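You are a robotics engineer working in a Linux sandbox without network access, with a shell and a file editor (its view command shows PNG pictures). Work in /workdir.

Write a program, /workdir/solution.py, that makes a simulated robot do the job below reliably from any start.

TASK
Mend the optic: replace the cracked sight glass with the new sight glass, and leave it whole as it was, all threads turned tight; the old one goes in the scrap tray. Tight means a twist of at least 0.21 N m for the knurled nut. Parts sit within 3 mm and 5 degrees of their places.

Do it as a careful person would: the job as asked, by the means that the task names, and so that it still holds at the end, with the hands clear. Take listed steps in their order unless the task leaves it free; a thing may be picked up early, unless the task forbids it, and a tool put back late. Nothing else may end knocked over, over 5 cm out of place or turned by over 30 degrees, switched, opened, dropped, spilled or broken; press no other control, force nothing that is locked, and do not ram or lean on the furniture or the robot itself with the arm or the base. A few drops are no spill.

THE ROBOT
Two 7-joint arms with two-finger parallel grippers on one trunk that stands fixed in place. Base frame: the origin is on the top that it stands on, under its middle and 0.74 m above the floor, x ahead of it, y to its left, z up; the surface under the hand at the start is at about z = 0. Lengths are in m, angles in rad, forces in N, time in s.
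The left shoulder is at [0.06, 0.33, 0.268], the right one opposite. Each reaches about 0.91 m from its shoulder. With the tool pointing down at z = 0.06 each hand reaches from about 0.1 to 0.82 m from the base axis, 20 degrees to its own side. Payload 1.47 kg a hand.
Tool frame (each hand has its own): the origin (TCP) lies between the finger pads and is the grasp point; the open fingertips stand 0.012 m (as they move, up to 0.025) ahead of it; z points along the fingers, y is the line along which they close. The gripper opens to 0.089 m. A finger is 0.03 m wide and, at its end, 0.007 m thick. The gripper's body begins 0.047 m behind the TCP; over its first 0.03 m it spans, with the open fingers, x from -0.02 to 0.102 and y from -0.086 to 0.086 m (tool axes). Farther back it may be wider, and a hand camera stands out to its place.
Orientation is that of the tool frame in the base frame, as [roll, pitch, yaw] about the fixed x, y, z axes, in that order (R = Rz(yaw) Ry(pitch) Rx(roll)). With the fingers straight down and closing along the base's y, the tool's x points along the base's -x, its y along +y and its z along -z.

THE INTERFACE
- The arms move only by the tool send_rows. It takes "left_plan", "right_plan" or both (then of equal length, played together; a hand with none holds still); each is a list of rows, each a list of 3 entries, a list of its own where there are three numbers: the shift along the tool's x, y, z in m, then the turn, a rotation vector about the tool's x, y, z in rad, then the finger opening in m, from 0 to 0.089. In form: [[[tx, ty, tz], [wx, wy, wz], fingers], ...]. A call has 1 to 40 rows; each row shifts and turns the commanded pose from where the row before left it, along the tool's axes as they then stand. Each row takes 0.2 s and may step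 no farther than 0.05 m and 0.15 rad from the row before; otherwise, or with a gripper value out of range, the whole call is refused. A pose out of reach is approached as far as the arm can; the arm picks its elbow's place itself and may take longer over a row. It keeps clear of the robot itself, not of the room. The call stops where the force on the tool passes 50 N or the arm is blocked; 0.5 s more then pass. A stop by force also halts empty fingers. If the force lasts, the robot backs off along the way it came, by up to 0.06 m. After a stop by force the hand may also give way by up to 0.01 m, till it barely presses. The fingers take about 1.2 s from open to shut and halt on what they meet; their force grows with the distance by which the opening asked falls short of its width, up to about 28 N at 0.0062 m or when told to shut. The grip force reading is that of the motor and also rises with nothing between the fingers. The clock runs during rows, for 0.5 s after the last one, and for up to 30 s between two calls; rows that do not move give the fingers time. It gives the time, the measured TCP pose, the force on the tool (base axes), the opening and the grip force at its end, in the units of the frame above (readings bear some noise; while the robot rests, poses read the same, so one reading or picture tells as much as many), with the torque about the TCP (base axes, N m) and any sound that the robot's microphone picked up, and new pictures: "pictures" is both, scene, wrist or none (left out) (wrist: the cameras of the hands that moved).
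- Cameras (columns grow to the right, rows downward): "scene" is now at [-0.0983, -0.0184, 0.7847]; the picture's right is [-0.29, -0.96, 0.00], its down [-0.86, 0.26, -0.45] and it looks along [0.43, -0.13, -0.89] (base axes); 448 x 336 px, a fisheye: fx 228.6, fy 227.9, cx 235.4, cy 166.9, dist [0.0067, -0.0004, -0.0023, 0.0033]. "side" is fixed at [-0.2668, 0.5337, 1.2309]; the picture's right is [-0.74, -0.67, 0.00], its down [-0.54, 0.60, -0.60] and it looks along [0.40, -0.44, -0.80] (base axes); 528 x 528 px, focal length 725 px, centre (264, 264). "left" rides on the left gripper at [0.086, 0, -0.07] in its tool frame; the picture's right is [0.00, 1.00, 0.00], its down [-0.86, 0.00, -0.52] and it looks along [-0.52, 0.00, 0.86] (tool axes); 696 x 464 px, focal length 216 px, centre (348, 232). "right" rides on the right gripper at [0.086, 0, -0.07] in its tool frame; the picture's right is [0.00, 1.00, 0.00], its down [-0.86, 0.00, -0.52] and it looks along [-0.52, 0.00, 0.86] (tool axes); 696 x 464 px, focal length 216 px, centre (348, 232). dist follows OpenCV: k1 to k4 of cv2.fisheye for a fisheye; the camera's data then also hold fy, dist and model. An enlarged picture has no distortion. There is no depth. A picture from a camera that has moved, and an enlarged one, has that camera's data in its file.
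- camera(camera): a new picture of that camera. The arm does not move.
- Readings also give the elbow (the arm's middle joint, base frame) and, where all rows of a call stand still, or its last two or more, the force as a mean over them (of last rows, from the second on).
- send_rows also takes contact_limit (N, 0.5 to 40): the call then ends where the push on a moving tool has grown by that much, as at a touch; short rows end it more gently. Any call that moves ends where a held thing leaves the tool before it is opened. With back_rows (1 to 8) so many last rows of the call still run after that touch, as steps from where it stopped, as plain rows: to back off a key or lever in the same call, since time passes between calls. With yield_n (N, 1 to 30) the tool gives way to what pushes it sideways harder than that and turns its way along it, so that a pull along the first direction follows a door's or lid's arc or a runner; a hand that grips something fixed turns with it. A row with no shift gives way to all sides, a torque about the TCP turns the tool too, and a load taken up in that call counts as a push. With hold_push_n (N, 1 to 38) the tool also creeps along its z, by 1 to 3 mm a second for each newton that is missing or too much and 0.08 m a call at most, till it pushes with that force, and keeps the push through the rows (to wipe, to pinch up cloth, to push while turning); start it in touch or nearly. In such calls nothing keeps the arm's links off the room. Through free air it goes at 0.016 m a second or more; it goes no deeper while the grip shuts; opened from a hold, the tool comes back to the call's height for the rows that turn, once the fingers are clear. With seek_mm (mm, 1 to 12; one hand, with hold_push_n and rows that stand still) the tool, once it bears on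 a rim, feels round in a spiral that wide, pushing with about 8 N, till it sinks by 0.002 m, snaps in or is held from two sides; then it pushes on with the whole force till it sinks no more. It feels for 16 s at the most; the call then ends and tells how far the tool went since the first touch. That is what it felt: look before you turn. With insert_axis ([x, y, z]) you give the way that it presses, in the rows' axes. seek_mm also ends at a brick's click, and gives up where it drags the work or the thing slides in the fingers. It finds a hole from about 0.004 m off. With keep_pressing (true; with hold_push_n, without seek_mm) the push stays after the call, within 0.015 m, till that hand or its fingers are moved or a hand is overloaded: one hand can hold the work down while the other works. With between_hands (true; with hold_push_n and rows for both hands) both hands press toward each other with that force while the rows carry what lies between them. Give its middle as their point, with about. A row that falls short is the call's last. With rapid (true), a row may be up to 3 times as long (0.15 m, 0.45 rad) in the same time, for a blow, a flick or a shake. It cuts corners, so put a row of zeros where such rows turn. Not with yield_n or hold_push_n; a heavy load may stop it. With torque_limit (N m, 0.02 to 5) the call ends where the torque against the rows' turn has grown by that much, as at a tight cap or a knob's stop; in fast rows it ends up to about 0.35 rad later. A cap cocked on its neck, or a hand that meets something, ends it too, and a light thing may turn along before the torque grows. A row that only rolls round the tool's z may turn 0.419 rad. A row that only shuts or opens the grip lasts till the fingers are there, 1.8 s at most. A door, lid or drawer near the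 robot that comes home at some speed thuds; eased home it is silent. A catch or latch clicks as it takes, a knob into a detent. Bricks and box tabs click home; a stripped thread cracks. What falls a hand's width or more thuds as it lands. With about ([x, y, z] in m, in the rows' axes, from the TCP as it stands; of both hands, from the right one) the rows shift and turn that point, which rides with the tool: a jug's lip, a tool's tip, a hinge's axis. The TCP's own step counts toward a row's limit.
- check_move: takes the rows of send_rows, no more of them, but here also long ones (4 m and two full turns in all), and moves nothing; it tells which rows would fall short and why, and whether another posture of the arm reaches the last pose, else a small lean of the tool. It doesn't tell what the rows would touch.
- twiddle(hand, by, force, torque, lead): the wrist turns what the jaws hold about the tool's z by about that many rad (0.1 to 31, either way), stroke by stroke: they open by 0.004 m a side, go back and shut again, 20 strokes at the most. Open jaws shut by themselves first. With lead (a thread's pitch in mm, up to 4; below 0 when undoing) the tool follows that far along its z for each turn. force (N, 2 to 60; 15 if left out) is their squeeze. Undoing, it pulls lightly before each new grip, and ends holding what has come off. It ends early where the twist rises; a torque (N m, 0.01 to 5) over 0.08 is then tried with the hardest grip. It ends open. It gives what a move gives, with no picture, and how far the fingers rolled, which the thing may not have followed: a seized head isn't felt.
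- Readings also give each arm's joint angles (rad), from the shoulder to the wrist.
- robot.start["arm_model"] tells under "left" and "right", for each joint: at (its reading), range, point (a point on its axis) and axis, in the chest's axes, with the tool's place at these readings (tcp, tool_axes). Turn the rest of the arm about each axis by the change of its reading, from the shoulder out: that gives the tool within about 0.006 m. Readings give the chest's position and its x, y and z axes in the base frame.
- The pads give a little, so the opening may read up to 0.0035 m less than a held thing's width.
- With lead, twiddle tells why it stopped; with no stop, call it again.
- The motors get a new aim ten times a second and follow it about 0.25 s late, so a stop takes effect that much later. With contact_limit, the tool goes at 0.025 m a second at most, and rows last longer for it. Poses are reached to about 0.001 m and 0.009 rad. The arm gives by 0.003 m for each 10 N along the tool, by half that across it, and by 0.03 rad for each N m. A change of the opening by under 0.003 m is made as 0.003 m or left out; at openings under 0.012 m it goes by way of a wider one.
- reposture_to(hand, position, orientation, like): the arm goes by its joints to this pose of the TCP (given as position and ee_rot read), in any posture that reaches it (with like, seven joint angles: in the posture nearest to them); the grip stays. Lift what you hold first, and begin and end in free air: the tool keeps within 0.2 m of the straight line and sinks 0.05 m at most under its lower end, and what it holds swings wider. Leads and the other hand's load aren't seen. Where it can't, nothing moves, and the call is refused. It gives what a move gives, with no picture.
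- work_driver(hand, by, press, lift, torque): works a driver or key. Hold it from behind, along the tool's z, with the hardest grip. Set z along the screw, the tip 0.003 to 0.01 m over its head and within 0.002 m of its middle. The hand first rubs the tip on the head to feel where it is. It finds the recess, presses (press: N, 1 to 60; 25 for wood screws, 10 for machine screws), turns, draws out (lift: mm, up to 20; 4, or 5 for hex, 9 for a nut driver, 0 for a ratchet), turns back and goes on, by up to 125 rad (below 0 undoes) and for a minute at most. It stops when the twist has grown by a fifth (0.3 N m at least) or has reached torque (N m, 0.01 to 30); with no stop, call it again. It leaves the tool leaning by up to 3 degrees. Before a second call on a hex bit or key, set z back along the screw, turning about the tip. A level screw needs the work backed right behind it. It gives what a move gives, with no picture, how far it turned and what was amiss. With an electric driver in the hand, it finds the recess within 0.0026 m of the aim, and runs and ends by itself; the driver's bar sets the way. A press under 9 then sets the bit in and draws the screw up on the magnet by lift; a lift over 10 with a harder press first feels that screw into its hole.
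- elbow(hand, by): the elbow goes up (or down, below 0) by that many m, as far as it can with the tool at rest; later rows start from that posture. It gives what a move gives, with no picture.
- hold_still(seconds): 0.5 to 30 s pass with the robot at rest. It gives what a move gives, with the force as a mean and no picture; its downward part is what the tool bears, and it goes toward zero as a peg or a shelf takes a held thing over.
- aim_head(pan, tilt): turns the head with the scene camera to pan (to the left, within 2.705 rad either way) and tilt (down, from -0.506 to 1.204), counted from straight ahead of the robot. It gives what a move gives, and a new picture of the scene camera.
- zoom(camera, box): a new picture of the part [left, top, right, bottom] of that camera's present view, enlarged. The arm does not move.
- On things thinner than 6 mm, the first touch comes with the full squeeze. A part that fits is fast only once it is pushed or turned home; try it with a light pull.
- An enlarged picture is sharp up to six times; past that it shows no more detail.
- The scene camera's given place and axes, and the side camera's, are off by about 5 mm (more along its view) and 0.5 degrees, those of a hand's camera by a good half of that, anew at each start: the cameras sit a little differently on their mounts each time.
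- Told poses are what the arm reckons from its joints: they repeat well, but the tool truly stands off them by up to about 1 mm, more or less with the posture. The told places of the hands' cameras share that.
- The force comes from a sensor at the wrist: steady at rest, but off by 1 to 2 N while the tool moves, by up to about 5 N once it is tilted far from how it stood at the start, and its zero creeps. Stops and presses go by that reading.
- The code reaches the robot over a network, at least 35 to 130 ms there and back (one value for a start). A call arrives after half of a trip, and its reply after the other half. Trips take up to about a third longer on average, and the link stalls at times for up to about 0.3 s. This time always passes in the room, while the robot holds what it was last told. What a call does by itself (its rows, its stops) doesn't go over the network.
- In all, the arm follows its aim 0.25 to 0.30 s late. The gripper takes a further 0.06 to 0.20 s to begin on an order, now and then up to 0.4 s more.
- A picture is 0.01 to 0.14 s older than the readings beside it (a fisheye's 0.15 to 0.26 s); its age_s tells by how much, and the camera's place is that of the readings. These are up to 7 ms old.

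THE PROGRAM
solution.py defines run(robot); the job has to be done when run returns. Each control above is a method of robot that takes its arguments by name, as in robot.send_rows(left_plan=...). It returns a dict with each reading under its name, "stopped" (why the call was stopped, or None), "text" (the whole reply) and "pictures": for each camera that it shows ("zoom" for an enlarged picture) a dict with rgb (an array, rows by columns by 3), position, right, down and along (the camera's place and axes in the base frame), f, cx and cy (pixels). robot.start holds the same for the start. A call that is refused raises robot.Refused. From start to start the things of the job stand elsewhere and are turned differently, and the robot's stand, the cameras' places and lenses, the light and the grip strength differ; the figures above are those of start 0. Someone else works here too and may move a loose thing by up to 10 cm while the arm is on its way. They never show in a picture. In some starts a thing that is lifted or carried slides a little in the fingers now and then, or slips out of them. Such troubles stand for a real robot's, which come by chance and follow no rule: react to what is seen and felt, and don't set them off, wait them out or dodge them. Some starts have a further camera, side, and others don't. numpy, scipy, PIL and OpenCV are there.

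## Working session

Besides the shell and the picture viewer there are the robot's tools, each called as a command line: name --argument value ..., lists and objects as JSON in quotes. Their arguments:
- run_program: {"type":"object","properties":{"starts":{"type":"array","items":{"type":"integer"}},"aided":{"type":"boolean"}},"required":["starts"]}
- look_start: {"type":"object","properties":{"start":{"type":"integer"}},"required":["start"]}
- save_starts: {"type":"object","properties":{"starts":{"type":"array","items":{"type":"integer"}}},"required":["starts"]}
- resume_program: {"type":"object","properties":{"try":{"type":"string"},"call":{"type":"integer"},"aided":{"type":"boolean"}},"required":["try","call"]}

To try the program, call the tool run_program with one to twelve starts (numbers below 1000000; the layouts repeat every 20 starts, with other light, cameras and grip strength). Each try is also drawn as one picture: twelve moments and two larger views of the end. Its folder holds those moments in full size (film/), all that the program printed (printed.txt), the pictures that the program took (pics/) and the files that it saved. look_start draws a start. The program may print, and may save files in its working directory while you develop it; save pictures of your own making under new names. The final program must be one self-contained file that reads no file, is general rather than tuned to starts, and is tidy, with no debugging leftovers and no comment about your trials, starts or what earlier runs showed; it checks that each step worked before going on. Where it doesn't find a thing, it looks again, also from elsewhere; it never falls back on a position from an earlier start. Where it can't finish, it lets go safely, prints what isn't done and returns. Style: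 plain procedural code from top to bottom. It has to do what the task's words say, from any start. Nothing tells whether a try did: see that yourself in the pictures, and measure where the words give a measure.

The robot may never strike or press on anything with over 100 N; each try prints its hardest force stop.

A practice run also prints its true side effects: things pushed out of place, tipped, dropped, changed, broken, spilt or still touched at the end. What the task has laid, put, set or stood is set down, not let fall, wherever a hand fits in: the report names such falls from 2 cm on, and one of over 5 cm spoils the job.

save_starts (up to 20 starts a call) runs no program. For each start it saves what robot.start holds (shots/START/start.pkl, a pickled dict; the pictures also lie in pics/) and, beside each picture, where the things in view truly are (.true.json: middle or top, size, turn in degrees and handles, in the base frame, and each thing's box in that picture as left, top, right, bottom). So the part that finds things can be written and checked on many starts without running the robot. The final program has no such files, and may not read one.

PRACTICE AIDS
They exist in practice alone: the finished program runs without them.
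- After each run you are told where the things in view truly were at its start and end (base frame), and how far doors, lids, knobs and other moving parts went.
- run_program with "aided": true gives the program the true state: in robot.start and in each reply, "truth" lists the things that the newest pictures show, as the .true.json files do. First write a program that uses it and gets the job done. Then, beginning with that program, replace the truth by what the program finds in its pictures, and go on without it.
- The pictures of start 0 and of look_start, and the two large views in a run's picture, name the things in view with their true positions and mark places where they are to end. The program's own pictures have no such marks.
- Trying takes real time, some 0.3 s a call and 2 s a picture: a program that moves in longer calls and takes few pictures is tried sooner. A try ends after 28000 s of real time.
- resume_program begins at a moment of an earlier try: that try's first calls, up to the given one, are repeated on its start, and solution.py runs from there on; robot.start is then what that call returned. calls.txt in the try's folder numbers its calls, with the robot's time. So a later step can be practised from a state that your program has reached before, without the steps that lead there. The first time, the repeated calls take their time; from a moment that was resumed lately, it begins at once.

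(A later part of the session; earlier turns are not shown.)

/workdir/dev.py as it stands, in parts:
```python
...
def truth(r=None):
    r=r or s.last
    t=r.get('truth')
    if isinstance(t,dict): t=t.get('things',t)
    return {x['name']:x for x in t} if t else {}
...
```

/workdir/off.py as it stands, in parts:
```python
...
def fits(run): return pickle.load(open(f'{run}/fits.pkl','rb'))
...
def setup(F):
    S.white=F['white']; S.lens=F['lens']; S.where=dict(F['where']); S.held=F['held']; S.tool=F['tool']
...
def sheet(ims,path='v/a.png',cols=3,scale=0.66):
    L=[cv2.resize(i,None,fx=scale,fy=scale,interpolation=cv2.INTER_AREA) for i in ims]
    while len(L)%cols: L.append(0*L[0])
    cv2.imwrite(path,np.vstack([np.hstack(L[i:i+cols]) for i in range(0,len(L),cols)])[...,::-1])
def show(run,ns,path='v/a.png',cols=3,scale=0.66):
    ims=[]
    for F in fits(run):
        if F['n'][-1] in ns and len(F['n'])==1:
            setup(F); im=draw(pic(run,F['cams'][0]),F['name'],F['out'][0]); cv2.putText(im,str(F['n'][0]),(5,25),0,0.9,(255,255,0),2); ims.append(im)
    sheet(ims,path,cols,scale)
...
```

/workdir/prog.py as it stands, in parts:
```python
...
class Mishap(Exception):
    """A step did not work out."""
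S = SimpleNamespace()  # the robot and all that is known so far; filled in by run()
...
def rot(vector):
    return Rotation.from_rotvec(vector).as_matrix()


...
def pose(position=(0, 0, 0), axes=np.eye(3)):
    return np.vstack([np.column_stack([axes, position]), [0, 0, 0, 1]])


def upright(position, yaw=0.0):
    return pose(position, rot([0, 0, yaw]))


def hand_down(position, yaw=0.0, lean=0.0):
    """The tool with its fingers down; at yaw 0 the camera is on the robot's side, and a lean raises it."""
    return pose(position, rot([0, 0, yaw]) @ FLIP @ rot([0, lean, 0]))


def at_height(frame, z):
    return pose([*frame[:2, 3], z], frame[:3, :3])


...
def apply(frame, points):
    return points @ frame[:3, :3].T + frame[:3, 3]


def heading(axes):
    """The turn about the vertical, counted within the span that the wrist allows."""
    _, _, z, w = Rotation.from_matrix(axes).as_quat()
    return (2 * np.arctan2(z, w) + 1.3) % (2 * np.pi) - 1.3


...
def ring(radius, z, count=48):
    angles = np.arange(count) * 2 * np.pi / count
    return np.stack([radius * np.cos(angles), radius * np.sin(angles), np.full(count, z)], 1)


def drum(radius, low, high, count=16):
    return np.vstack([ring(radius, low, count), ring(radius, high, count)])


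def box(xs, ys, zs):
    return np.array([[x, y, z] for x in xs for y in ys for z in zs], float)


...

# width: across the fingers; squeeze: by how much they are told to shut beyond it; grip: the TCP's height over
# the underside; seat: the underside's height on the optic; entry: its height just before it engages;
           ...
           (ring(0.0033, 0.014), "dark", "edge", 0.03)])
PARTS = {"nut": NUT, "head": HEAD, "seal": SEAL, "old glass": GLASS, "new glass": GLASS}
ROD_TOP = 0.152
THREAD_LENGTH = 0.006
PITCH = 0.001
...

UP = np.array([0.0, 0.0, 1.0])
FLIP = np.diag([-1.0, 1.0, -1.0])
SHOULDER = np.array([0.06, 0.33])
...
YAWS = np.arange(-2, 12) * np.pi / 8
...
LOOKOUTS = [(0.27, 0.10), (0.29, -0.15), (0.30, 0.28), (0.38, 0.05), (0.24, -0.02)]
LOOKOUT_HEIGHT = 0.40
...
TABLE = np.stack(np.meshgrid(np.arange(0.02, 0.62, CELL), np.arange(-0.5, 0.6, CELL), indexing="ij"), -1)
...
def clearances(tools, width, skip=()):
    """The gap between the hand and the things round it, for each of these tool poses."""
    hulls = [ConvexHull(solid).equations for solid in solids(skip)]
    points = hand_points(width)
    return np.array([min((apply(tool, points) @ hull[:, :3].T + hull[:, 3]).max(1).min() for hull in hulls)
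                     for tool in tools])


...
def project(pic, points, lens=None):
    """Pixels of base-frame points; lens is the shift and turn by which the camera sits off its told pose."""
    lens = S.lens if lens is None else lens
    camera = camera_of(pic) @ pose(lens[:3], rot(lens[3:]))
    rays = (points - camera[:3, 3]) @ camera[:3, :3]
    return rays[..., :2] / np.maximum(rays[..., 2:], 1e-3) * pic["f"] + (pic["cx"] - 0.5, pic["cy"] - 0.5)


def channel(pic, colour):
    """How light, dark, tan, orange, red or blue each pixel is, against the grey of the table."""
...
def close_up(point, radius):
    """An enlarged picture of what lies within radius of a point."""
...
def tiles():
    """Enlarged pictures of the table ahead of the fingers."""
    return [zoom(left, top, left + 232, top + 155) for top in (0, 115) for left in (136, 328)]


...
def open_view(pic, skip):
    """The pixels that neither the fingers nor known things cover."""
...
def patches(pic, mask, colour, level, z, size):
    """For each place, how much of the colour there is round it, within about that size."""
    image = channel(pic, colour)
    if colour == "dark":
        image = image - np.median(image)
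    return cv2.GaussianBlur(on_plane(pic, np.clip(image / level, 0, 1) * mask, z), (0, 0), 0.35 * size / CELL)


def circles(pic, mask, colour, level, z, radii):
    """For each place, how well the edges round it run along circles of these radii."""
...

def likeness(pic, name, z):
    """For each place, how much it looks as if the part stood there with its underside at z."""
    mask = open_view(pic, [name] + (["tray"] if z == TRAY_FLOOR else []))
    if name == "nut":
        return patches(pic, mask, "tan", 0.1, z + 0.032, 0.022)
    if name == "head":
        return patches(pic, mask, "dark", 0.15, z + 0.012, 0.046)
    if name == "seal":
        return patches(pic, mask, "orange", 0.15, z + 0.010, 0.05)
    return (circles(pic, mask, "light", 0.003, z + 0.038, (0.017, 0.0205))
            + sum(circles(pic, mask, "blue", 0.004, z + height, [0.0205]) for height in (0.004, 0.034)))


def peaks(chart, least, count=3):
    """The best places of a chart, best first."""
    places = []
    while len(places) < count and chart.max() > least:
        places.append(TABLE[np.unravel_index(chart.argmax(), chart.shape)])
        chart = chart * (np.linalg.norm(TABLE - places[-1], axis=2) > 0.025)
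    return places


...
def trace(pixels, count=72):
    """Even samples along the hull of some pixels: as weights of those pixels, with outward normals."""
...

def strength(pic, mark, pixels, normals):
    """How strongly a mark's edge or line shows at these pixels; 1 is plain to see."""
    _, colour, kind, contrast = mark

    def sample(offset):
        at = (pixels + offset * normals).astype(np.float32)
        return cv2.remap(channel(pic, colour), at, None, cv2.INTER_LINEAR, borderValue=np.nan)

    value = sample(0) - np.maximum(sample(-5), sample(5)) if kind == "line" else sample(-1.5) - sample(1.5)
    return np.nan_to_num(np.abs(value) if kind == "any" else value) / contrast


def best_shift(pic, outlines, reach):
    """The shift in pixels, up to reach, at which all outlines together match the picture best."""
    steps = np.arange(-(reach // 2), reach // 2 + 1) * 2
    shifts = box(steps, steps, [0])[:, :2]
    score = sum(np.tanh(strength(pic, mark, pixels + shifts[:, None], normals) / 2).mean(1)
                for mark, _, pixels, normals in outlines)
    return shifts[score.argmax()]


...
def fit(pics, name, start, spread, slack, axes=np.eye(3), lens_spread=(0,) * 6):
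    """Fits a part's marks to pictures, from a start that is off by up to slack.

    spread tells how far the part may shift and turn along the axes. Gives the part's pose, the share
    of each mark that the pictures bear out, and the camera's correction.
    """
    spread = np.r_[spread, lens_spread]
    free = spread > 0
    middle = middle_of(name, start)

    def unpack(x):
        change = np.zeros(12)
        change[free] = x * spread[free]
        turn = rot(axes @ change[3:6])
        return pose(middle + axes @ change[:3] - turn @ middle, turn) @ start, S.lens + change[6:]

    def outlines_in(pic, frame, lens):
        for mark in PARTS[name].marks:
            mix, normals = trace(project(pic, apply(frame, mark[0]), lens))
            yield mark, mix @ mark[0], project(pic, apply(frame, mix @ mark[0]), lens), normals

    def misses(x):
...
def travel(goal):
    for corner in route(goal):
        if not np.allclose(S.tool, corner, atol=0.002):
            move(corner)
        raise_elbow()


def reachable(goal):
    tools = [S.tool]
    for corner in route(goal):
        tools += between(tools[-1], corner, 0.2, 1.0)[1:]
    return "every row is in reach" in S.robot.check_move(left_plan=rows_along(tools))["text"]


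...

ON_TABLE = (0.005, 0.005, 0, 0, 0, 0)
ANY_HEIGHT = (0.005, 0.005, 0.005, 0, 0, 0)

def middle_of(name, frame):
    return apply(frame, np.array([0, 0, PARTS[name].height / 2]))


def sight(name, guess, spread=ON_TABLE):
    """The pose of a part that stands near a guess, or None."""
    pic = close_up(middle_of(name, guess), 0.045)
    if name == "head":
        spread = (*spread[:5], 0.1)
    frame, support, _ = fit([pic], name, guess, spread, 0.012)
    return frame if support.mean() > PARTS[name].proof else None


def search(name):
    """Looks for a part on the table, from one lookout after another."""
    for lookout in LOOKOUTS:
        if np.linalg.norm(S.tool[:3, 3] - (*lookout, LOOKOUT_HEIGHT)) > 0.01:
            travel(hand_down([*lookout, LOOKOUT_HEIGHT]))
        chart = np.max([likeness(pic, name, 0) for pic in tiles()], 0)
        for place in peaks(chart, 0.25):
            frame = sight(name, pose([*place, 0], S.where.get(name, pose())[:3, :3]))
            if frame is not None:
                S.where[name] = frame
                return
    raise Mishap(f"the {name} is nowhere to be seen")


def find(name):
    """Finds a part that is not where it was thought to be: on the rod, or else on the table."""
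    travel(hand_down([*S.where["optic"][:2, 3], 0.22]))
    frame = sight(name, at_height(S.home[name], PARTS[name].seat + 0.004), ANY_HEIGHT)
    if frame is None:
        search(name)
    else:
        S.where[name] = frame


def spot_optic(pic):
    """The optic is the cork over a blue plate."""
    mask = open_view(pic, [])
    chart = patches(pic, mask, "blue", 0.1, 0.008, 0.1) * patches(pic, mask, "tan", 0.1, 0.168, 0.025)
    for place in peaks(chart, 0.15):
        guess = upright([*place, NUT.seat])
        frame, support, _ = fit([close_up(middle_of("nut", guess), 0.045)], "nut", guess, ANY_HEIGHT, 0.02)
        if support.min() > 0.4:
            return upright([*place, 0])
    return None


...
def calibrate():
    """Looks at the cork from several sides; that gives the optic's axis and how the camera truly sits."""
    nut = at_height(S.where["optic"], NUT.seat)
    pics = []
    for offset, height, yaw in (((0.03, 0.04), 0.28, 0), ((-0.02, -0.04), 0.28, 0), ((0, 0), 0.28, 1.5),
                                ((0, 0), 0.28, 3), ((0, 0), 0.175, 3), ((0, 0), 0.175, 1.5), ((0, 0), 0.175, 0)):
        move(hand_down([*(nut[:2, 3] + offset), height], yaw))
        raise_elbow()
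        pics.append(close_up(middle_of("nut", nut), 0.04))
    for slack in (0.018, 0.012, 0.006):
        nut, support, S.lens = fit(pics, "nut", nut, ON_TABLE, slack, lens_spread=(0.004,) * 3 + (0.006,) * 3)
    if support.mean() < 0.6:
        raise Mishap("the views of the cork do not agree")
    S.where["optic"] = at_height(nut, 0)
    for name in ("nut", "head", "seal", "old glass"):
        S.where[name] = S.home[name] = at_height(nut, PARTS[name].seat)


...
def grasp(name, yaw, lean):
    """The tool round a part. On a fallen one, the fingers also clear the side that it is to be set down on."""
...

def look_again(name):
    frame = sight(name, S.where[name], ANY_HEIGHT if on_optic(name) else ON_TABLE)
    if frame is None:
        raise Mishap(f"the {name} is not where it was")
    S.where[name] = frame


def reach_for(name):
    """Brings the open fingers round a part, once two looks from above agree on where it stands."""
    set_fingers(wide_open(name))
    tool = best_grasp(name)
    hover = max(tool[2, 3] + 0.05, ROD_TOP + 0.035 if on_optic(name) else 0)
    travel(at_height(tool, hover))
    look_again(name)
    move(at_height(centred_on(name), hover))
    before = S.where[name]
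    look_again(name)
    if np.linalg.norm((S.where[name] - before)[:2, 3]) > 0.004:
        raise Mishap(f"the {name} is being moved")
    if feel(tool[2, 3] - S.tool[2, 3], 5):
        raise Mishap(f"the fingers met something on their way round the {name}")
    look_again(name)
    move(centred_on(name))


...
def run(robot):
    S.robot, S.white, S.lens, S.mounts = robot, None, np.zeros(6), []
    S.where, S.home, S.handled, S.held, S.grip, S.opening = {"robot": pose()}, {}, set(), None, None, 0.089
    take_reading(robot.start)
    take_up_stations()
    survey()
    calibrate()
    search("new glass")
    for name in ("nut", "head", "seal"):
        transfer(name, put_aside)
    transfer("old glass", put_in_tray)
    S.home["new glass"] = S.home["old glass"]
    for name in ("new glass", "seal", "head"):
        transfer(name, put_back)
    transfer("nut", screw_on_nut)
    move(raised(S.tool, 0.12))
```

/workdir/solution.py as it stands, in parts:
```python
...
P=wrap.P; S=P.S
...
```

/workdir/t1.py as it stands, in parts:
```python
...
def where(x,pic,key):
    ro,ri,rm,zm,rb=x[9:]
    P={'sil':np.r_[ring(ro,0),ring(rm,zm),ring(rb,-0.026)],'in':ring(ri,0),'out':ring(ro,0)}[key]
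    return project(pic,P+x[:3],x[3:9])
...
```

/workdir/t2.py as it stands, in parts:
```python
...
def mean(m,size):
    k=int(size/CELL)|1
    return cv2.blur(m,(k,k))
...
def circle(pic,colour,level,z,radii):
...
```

```bash
cd /workdir
python3 - <<'E'
s=open('prog.py').read()
def rep(a,b):
    global s
    assert s.count(a)==1,(s.count(a),a)
    s=s.replace(a,b)
def span(a,b,new):
    global s
    i=s.index(a); j=s.index(b,i); s=s[:i]+new+s[j:]

span('# width: across the fingers;','PARTS = {','''def mark(points, colour, kind, contrast, side=(0, 0, 0), least=-1.0):
    """An outline on a part; it shows where the way to the camera has at least that share of the side."""
    return SimpleNamespace(points=points, colour=colour, kind=kind, contrast=contrast, side=side, least=least)


# width: across the fingers; squeeze: by how much they are told to shut beyond it; grip: the TCP's height over
# the underside; seat: the underside's height on the optic; entry: its height just before it engages;
# tilts: those at which it can lie; proof: the share of its marks that a picture has to show.
UP = np.array([0.0, 0.0, 1.0])
GLASS = SimpleNamespace(
    width=0.0414, height=0.038, squeeze=0.012, grip=0.036, seat=0.076, entry=0.092, tilts=(0, 1.57), proof=0.36,
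    shape=drum(0.0207, 0, 0.038),
    marks=[mark(ring(0.0207, 0.0341), "blue", "line", 0.012),
           mark(ring(0.0207, 0.0036), "blue", "line", 0.012),
           mark(ring(0.0206, 0.038), "light", "any", 0.008, UP, -0.2),
           mark(ring(0.0172, 0.038), "light", "any", 0.008, UP, 0.2),
           mark(ring(0.0206, 0), "light", "any", 0.008, -UP, -0.2),
           mark(ring(0.0172, 0), "light", "any", 0.008, -UP, 0.2)])
NUT = SimpleNamespace(
    width=0.030, height=0.040, squeeze=0.012, grip=0.027, seat=0.141, entry=0.156, tilts=(0, 1.68, 3.14), proof=0.55,
    shape=np.vstack([drum(0.015, 0, 0.012), ring(0.0095, 0.040, 16)]),
    marks=[mark(np.vstack([ring(0.00945, 0.040), drum(0.0114, 0.0137, 0.0232, 48)]), "tan", "edge", 0.05, UP, -0.6),
           mark(ring(0.00615, 0.040), "light", "any", 0.03, UP, 0.2),
           mark(ring(0.0095, 0.040), "light", "any", 0.02, UP, 0.2),
           mark(drum(0.015, 0, 0.012, 48), "light", "any", 0.02, -UP, -0.4),
           mark(ring(0.003, 0), "dark", "edge", 0.03, -UP, 0.2)])
HEAD = SimpleNamespace(
    width=0.042, height=0.018, squeeze=0.012, grip=0.0265, seat=0.123, entry=0.156, tilts=(0, -1.57), proof=0.45,
    shape=box((-0.021, 0.021), (-0.021, 0.021), (0, 0.018)),
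    marks=[mark(box((-0.0208, 0.0208), (-0.0208, 0.0208), (0.0003, 0.0178)), "dark", "edge", 0.04),
           mark(box([-0.021], (-0.0142, 0.0142), (0.0024, 0.0148)), "light", "edge", 0.06, (-1, 0, 0), 0.2),
           mark(ring(0.0033, 0.018), "light", "any", 0.02, UP, 0.3),
           mark(ring(0.0033, 0), "light", "any", 0.02, -UP, 0.3)])
SEAL = SimpleNamespace(
    width=0.049, height=0.014, squeeze=0.004, grip=0.0255, seat=0.109, entry=0.152, tilts=(0, 1.57, 3.14), proof=0.45,
    shape=drum(0.0245, 0, 0.014),
    marks=[mark(drum(0.0245, 0.0002, 0.014, 48), "orange", "edge", 0.06),
           mark(ring(0.0245, 0.014), "light", "any", 0.02, UP, 0.1),
           mark(ring(0.0033, 0.014), "dark", "edge", 0.03, UP, 0.3),
           mark(ring(0.0245, 0), "light", "any", 0.02, -UP, 0.1),
           mark(ring(0.0208, 0), "light", "any", 0.02, -UP, 0.1),
           mark(ring(0.0033, 0.005), "dark", "edge", 0.03, -UP, 0.4)])
''')
rep('''UP = np.array([0.0, 0.0, 1.0])
FLIP''','FLIP')
rep('''ROD_TOP = 0.152
''','''LABEL_SIDE = box([-0.021], np.linspace(-0.017, 0.017, 60), np.linspace(0.001, 0.016, 26))
ROD_TOP = 0.152
''')
span('def strength(pic, mark, pixels, normals):','def best_shift','''def strength(pic, mark, pixels, normals):
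    """How strongly a mark's edge or line shows at these pixels; 1 is plain to see."""
    def sample(offset):
        at = (pixels + offset * normals).astype(np.float32)
        return cv2.remap(channel(pic, mark.colour), at, None, cv2.INTER_LINEAR, borderValue=np.nan)

    value = sample(0) - np.maximum(sample(-5), sample(5)) if mark.kind == "line" else sample(-1.5) - sample(1.5)
    return np.nan_to_num(np.abs(value) if mark.kind == "any" else value) / mark.contrast


def shows(pic, mark, frame):
    way = apply(np.linalg.inv(frame), np.array(pic["position"])) - mark.points.mean(0)
    return way @ mark.side > mark.least * np.linalg.norm(way)


''')
rep('''        for mark in PARTS[name].marks:
            mix, normals = trace(project(pic, apply(frame, mark[0]), lens))
            yield mark, mix @ mark[0], project(pic, apply(frame, mix @ mark[0]), lens), normals
''','''        for mark in marks:
            mix, normals = trace(project(pic, apply(frame, mark.points), lens))
            yield mark, mix @ mark.points, project(pic, apply(frame, mix @ mark.points), lens), normals
''')
rep('''    middle = middle_of(name, start)

    def unpack''','''    middle = middle_of(name, start)
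    marks = [mark for mark in PARTS[name].marks if shows(pics[0], mark, start)]

    def unpack''')
rep('''    of each mark that the pictures bear out''','''    of each mark in view that the pictures bear out''')

span('ON_TABLE = (0.005','def spot_optic','''def middle_of(name, frame):
    return apply(frame, np.array([0, 0, PARTS[name].height / 2]))


def stands(frame):
    return frame[2, 2] > 0.995


def settle(pic, name, guess, askew=False):
    """Fits a part near a guess; one that all but stands upright, or on the table, is taken to do so."""
    if askew or not stands(guess):
        guess, support, _ = fit([pic], name, guess, (0.005, 0.005, 0.002, 0.1, 0.1, 0.3), 0.012)
        if not stands(guess):
            return guess, support
    aloft = guess[2, 3] > 0.003
    guess = upright(guess[:3, 3] * (1, 1, aloft), heading(guess[:3, :3]))
    return fit([pic], name, guess, (0.005, 0.005, 0.005 * aloft, 0, 0, 0.1 * (name == "head")), 0.012)[:2]


def resting(name, place, axes):
    """A part, so turned, with its middle over a place and its lowest point on it."""
    foot = np.r_[middle_of(name, pose(axes=axes))[:2], (PARTS[name].shape @ axes[2]).min()]
    return pose(place - foot, axes)


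def identify(name, place, tilts, askew=True):
    """The pose of a part that rests near a place at about one of these tilts, or None."""
    pic = close_up(place + UP * PARTS[name].height / 2, 0.05)
    guesses = [resting(name, place, rot([0, 0, yaw]) @ rot([0, tilt, 0])) for tilt in tilts
               for yaw in (YAWS[:14] if name == "head" or 1 < abs(tilt) < 2 else [0])]
    frame, support = max((settle(pic, name, guess, askew) for guess in guesses), key=lambda result: sum(result[1] - 0.4))
    return frame if support.mean() > PARTS[name].proof else None


def label_in(pic, frame):
    """The shades on the head's label side, scaled so that a product of two tells how alike they are."""
    pixels = project(pic, apply(frame, LABEL_SIDE)).astype(np.float32)
    shades = cv2.remap(channel(pic, "light"), pixels[None], None, cv2.INTER_LINEAR)[0]
    return (shades - shades.mean()) / (np.linalg.norm(shades - shades.mean()) + 1e-9)


def read_label():
    """Looks at the head from side to side till its label tells which way round it is."""
    frame = S.where["head"]
    twins = [frame @ pose(UP * HEAD.height * flip, rot(UP * quarter * np.pi / 2) @ rot([flip * np.pi, 0, 0]))
             for flip in (0, 1) for quarter in range(4)]
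    for yaw in YAWS[::4] + 0.3:
        view = grasp("head", yaw, 0)
        view = at_height(view @ pose((0.04, 0, 0)), 0.2)
        if clearances([view], S.opening)[0] > 0.01 and reachable(view):
            travel(view)
            pic = close_up(middle_of("head", frame), 0.04)
            seen = [settle(pic, "head", twin)[0] for twin in twins if shows(pic, HEAD.marks[1], twin)]
            matches = [label_in(pic, twin) @ S.label for twin in seen]
            if max(matches, default=0) > 0.5:
                S.where["head"] = seen[np.argmax(matches)]
                return


def search(name, near, tilts=(0,), askew=False):
    """Looks for a part on the table, from one lookout after another."""
    nearness = np.exp(-np.sum((TABLE - near) ** 2, 2) / 0.5)
    for lookout in sorted(LOOKOUTS, key=lambda lookout: np.linalg.norm(lookout - near)):
        travel(hand_down([*lookout, LOOKOUT_HEIGHT]))
        chart = np.max([likeness(pic, name, len(tilts) > 1) for pic in tiles()], 0)
        for place in peaks(chart * nearness, 0.2):
            frame = identify(name, np.r_[place, 0], tilts, askew)
            if frame is not None:
                return frame
    raise Mishap(f"the {name} is nowhere to be seen")


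def find(name):
    """Finds a part that is not where it was thought to be: on the rod, or else on the table, however it lies."""
    travel(hand_down([*S.where["optic"][:2, 3], 0.22]))
    frame = identify(name, np.r_[S.home[name][:2, 3], PARTS[name].seat + 0.004], [0])
    S.where[name] = frame if frame is not None else search(name, S.where[name][:2, 3], PARTS[name].tilts, True)
    if name == "head":
        read_label()


''')
rep('''guess, ANY_HEIGHT, 0.02)''','''guess, (0.005,) * 3 + (0,) * 3, 0.02)''')
rep('''fit(pics, "nut", nut, ON_TABLE, slack, lens_spread=(0.004,) * 3 + (0.006,) * 3)''',
    '''fit(pics, "nut", nut, (0.005, 0.005, 0, 0, 0, 0), slack,
                                   lens_spread=(0.004,) * 3 + (0.006,) * 3)''')
span('def look_again(name):','def reach_for','''def look_again(name):
    pic = close_up(middle_of(name, S.where[name]), 0.045)
    frame, support = settle(pic, name, S.where[name])
    if support.mean() < PARTS[name].proof:
        raise Mishap(f"the {name} is not where it was")
    S.where[name] = frame
    return pic


''')
span('def likeness(pic, name, z):','def peaks','''def likeness(pic, name, fallen):
    """For each place on the table, how much it looks as if the part were there."""
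    mask = open_view(pic, [name, "tray", "optic"] if fallen and PARTS[name] is not GLASS else [name, "tray"])
    if name == "nut":
        return patches(pic, mask, "tan", 0.1, 0.02, 0.022)
    if name == "head":
        return patches(pic, mask, "dark", 0.15, 0.012, 0.046)
    if name == "seal":
        return patches(pic, mask, "orange", 0.15, 0.010, 0.05)
    chart = (circles(pic, mask, "light", 0.003, 0.038, (0.017, 0.0205))
             + sum(circles(pic, mask, "blue", 0.004, height, [0.0205]) for height in (0.004, 0.034)))
    return np.maximum(chart, 4 * patches(pic, mask, "blue", 0.08, 0.03, 0.05)) if fallen else chart


''')
rep('''    search("new glass")
''','''    S.where["new glass"] = search("new glass", S.where["optic"][:2, 3])
''')
open('prog.py','w').write(s)
E
python3 -c "import prog" && grep -n "ON_TABLE\|ANY_HEIGHT\|sight(" prog.py
```

```text
(no output)
```

```bash
cd /workdir && sed -i 's/for yaw in (YAWS\[:14\] if name == "head" or 1 < abs(tilt) < 2 else \[0\])\]/for yaw in np.arange(12 if name == "head" or 1 < abs(tilt) < 2 else 1) * np.pi \/ 6]/' prog.py && cat > t_id.py <<'E'
import off,pickle,cv2,time,numpy as np,prog as P
S=P.S
def draw(p,name,frame):
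    im=p['rgb'].copy()
    for m in P.PARTS[name].marks:
        if P.shows(p,m,frame):
            uv=P.project(p,P.apply(frame,m.points)); mix,_=P.trace(uv)
            for q in mix@uv: cv2.circle(im,(int(round(q[0])),int(round(q[1]))),1,(0,255,0),-1)
    return im
off.draw=lambda p,name,frame,**k: draw(p,name,frame)
def ident(p,name,place,truth,tag='',tilts=None):
    t=time.process_time(); res=[]
    for tilt in tilts or P.PARTS[name].tilts:
        R=[P.settle(p,name,P.resting(name,place,P.rot([0,0,y])@P.rot([0,tilt,0])),True) for y in np.arange(12 if name=='head' or 1<abs(tilt)<2 else 1)*np.pi/6]
        res.append(max(R,key=lambda r:sum(r[1]-0.4)))
    f,s=max(res,key=lambda r:sum(r[1]-0.4))
    c=P.middle_of(name,f)
    print(tag,name,f"tilt {np.degrees(np.arccos(f[2,2].clip(-1,1))):.0f}/{truth and truth['tilt']} az {np.degrees(np.arctan2(f[1,2],f[0,2])):.0f} err",(c-truth['centre'])*1000 if truth else '',np.round(s*100).astype(int),'scores',[round(sum(r[1]-0.4),2) for r in res],'OK' if s.mean()>P.PARTS[name].proof else 'rej',f'{time.process_time()-t:.1f}s')
    return draw(p,name,f)
if __name__=='__main__':
    rng=np.random.default_rng(0); ims=[]
    d,S.lens,S.white=pickle.load(open('runs/023_start80/data.pkl','rb'))
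    for name,tag,p,fr,tr in d:
        p=dict(p,rgb=cv2.imdecode(p['rgb'],1))
        ims.append(ident(p,name,np.r_[np.array(tr['centre'][:2])+rng.normal(0,0.004,2),0],tr,tag))
    for run,ns in(('runs/021_start89',(348,356,365,372)),('runs/021_start93',(165,171,178,185))):
        for F in off.fits(run):
            if F['n'][-1] in ns:
                off.setup(F); ims.append(ident(off.pic(run,F['cams'][0]),'nut',F['start'][:3,3],F['truth']))
    off.sheet(ims,'v/a.png',5,0.4)
E
python3 t_id.py
```

```text
lying head tilt 92/90 az -39 err [ 9.8  2.1  5.5] [ 19  76] scores [np.float64(0.13), np.float64(0.16)] OK 1.2s
lying head tilt 0/90 az 0 err [ 5.8 10.4 -7.5] [ 17  68] scores [np.float64(0.05), np.float64(-0.04)] rej 1.5s
lying head tilt 9/90 az 97 err [-11.1  -4.3 -11.1] [ 28  69] scores [np.float64(0.17), np.float64(0.09)] OK 1.3s
lying head tilt 16/90 az 165 err [ -0.2  -3.1 -11.9] [ 10  78] scores [np.float64(0.07), np.float64(-0.16)] rej 0.9s
flipped head tilt 0/180 az 0 err [-0.3  0.3  0. ] [  85  100] scores [np.float64(1.05), np.float64(0.23)] OK 1.4s
flipped head tilt 9/180 az -123 err [ 0.8  0.   2.8] [ 38  90] scores [np.float64(0.48), np.float64(0.27)] OK 1.2s
flipped head tilt 0/180 az 0 err [-0.2  0.6  0. ] [ 90  81] scores [np.float64(0.91), np.float64(0.21)] OK 1.4s
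flipped head tilt 6/180 az 19 err [ 0.1  0.1  4.2] [ 97  78] scores [np.float64(0.95), np.float64(0.07)] OK 1.0s
lying seal tilt 90/90 az 112 err [-1.2  0.2  1.7] [ 100   99] scores [np.float64(-0.87), np.float64(1.19), np.float64(-1.11)] OK 1.0s
lying seal tilt 90/90 az 112 err [ 0.   0.8 -0.8] [ 100  100   89  100] scores [np.float64(-0.45), np.float64(2.29), np.float64(-0.84)] OK 1.0s
lying seal tilt 90/90 az -65 err [ 4.9  2.8 -1.2] [ 38  51] scores [np.float64(-0.7), np.float64(0.09), np.float64(-1.09)] rej 1.0s
lying seal tilt 90/90 az 112 err [ 0.1  0.5 -0.2] [ 100   97  100] scores [np.float64(-0.7), np.float64(1.77), np.float64(-0.95)] OK 0.7s
flipped seal tilt 179/180 az 9 err [ 0.3  0.4 -0.2] [ 100   71   96  100] scores [np.float64(0.58), np.float64(-0.17), np.float64(2.07)] OK 1.0s
flipped seal tilt 179/180 az 75 err [ 0.2  0.7 -0.2] [ 100   50  100  100] scores [np.float64(0.74), np.float64(-0.2), np.float64(1.9)] OK 1.0s
flipped seal tilt 180/180 az -180 err [-0.1  0.7 -0.2] [ 100   68  100  100] scores [np.float64(0.58), np.float64(-0.13), np.float64(2.08)] OK 1.0s
flipped seal tilt 179/180 az 175 err [ 0.2  0.7  0.1] [ 100   62  100  100] scores [np.float64(1.26), np.float64(-0.16), np.float64(2.02)] OK 0.7s
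lying new glass tilt 92/90 az 61 err [ 0.1  1.4 -2.2] [  8   1  61] scores [np.float64(-0.5), np.float64(-0.49)] rej 1.2s
lying new glass tilt 90/90 az -91 err [-1.8  5.2  1.7] [  6   0  56  56] scores [np.float64(-0.78), np.float64(-0.43)] rej 1.2s
lying new glass tilt 89/90 az 65 err [ 1.5 -0.3  1.1] [  8   8  76] scores [np.float64(-0.59), np.float64(-0.27)] rej 1.2s
lying new glass tilt 90/90 az 157 err [-0.6  0.4  0.1] [ 82  85  81] scores [np.float64(-0.43), np.float64(1.27)] OK 1.0s
 nut tilt 94/93 az 121 err [-1.3  1.9  0.2] [ 100   86] scores [np.float64(-0.24), np.float64(1.06), np.float64(-0.15)] OK 0.6s
 nut tilt 91/93 az 122 err [-1.3  2.5 -1.7] [  71   68  100] scores [np.float64(-0.37), np.float64(1.19), np.float64(0.32)] OK 0.8s
 nut tilt 95/93 az 122 err [-1.8  1.8 -0.2] [ 92  61] scores [np.float64(-0.27), np.float64(0.73), np.float64(0.23)] OK 0.7s
 nut tilt 92/93 az 121 err [-1.   1.8  1.7] [  76   67  100] scores [np.float64(-0.45), np.float64(1.23), np.float64(-0.31)] OK 0.7s
 nut tilt 98/98 az 112 err [-2.2  3.   1.6] [ 100   50   92] scores [np.float64(-0.06), np.float64(1.22), np.float64(0.37)] OK 0.7s
 nut tilt 100/98 az 112 err [-1.8  1.6  1.7] [ 100   69] scores [np.float64(-0.12), np.float64(0.89), np.float64(0.17)] OK 0.7s
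 nut tilt 134/98 az 109 err [-3.9  8.8  3.1] [  38  100   89] scores [np.float64(0.08), np.float64(1.06), np.float64(0.38)] OK 0.8s
 nut tilt 98/98 az 112 err [-1.3  1.6 -1.8] [ 100   17   97   58] scores [np.float64(0.04), np.float64(1.12), np.float64(0.2)] OK 0.7s
```

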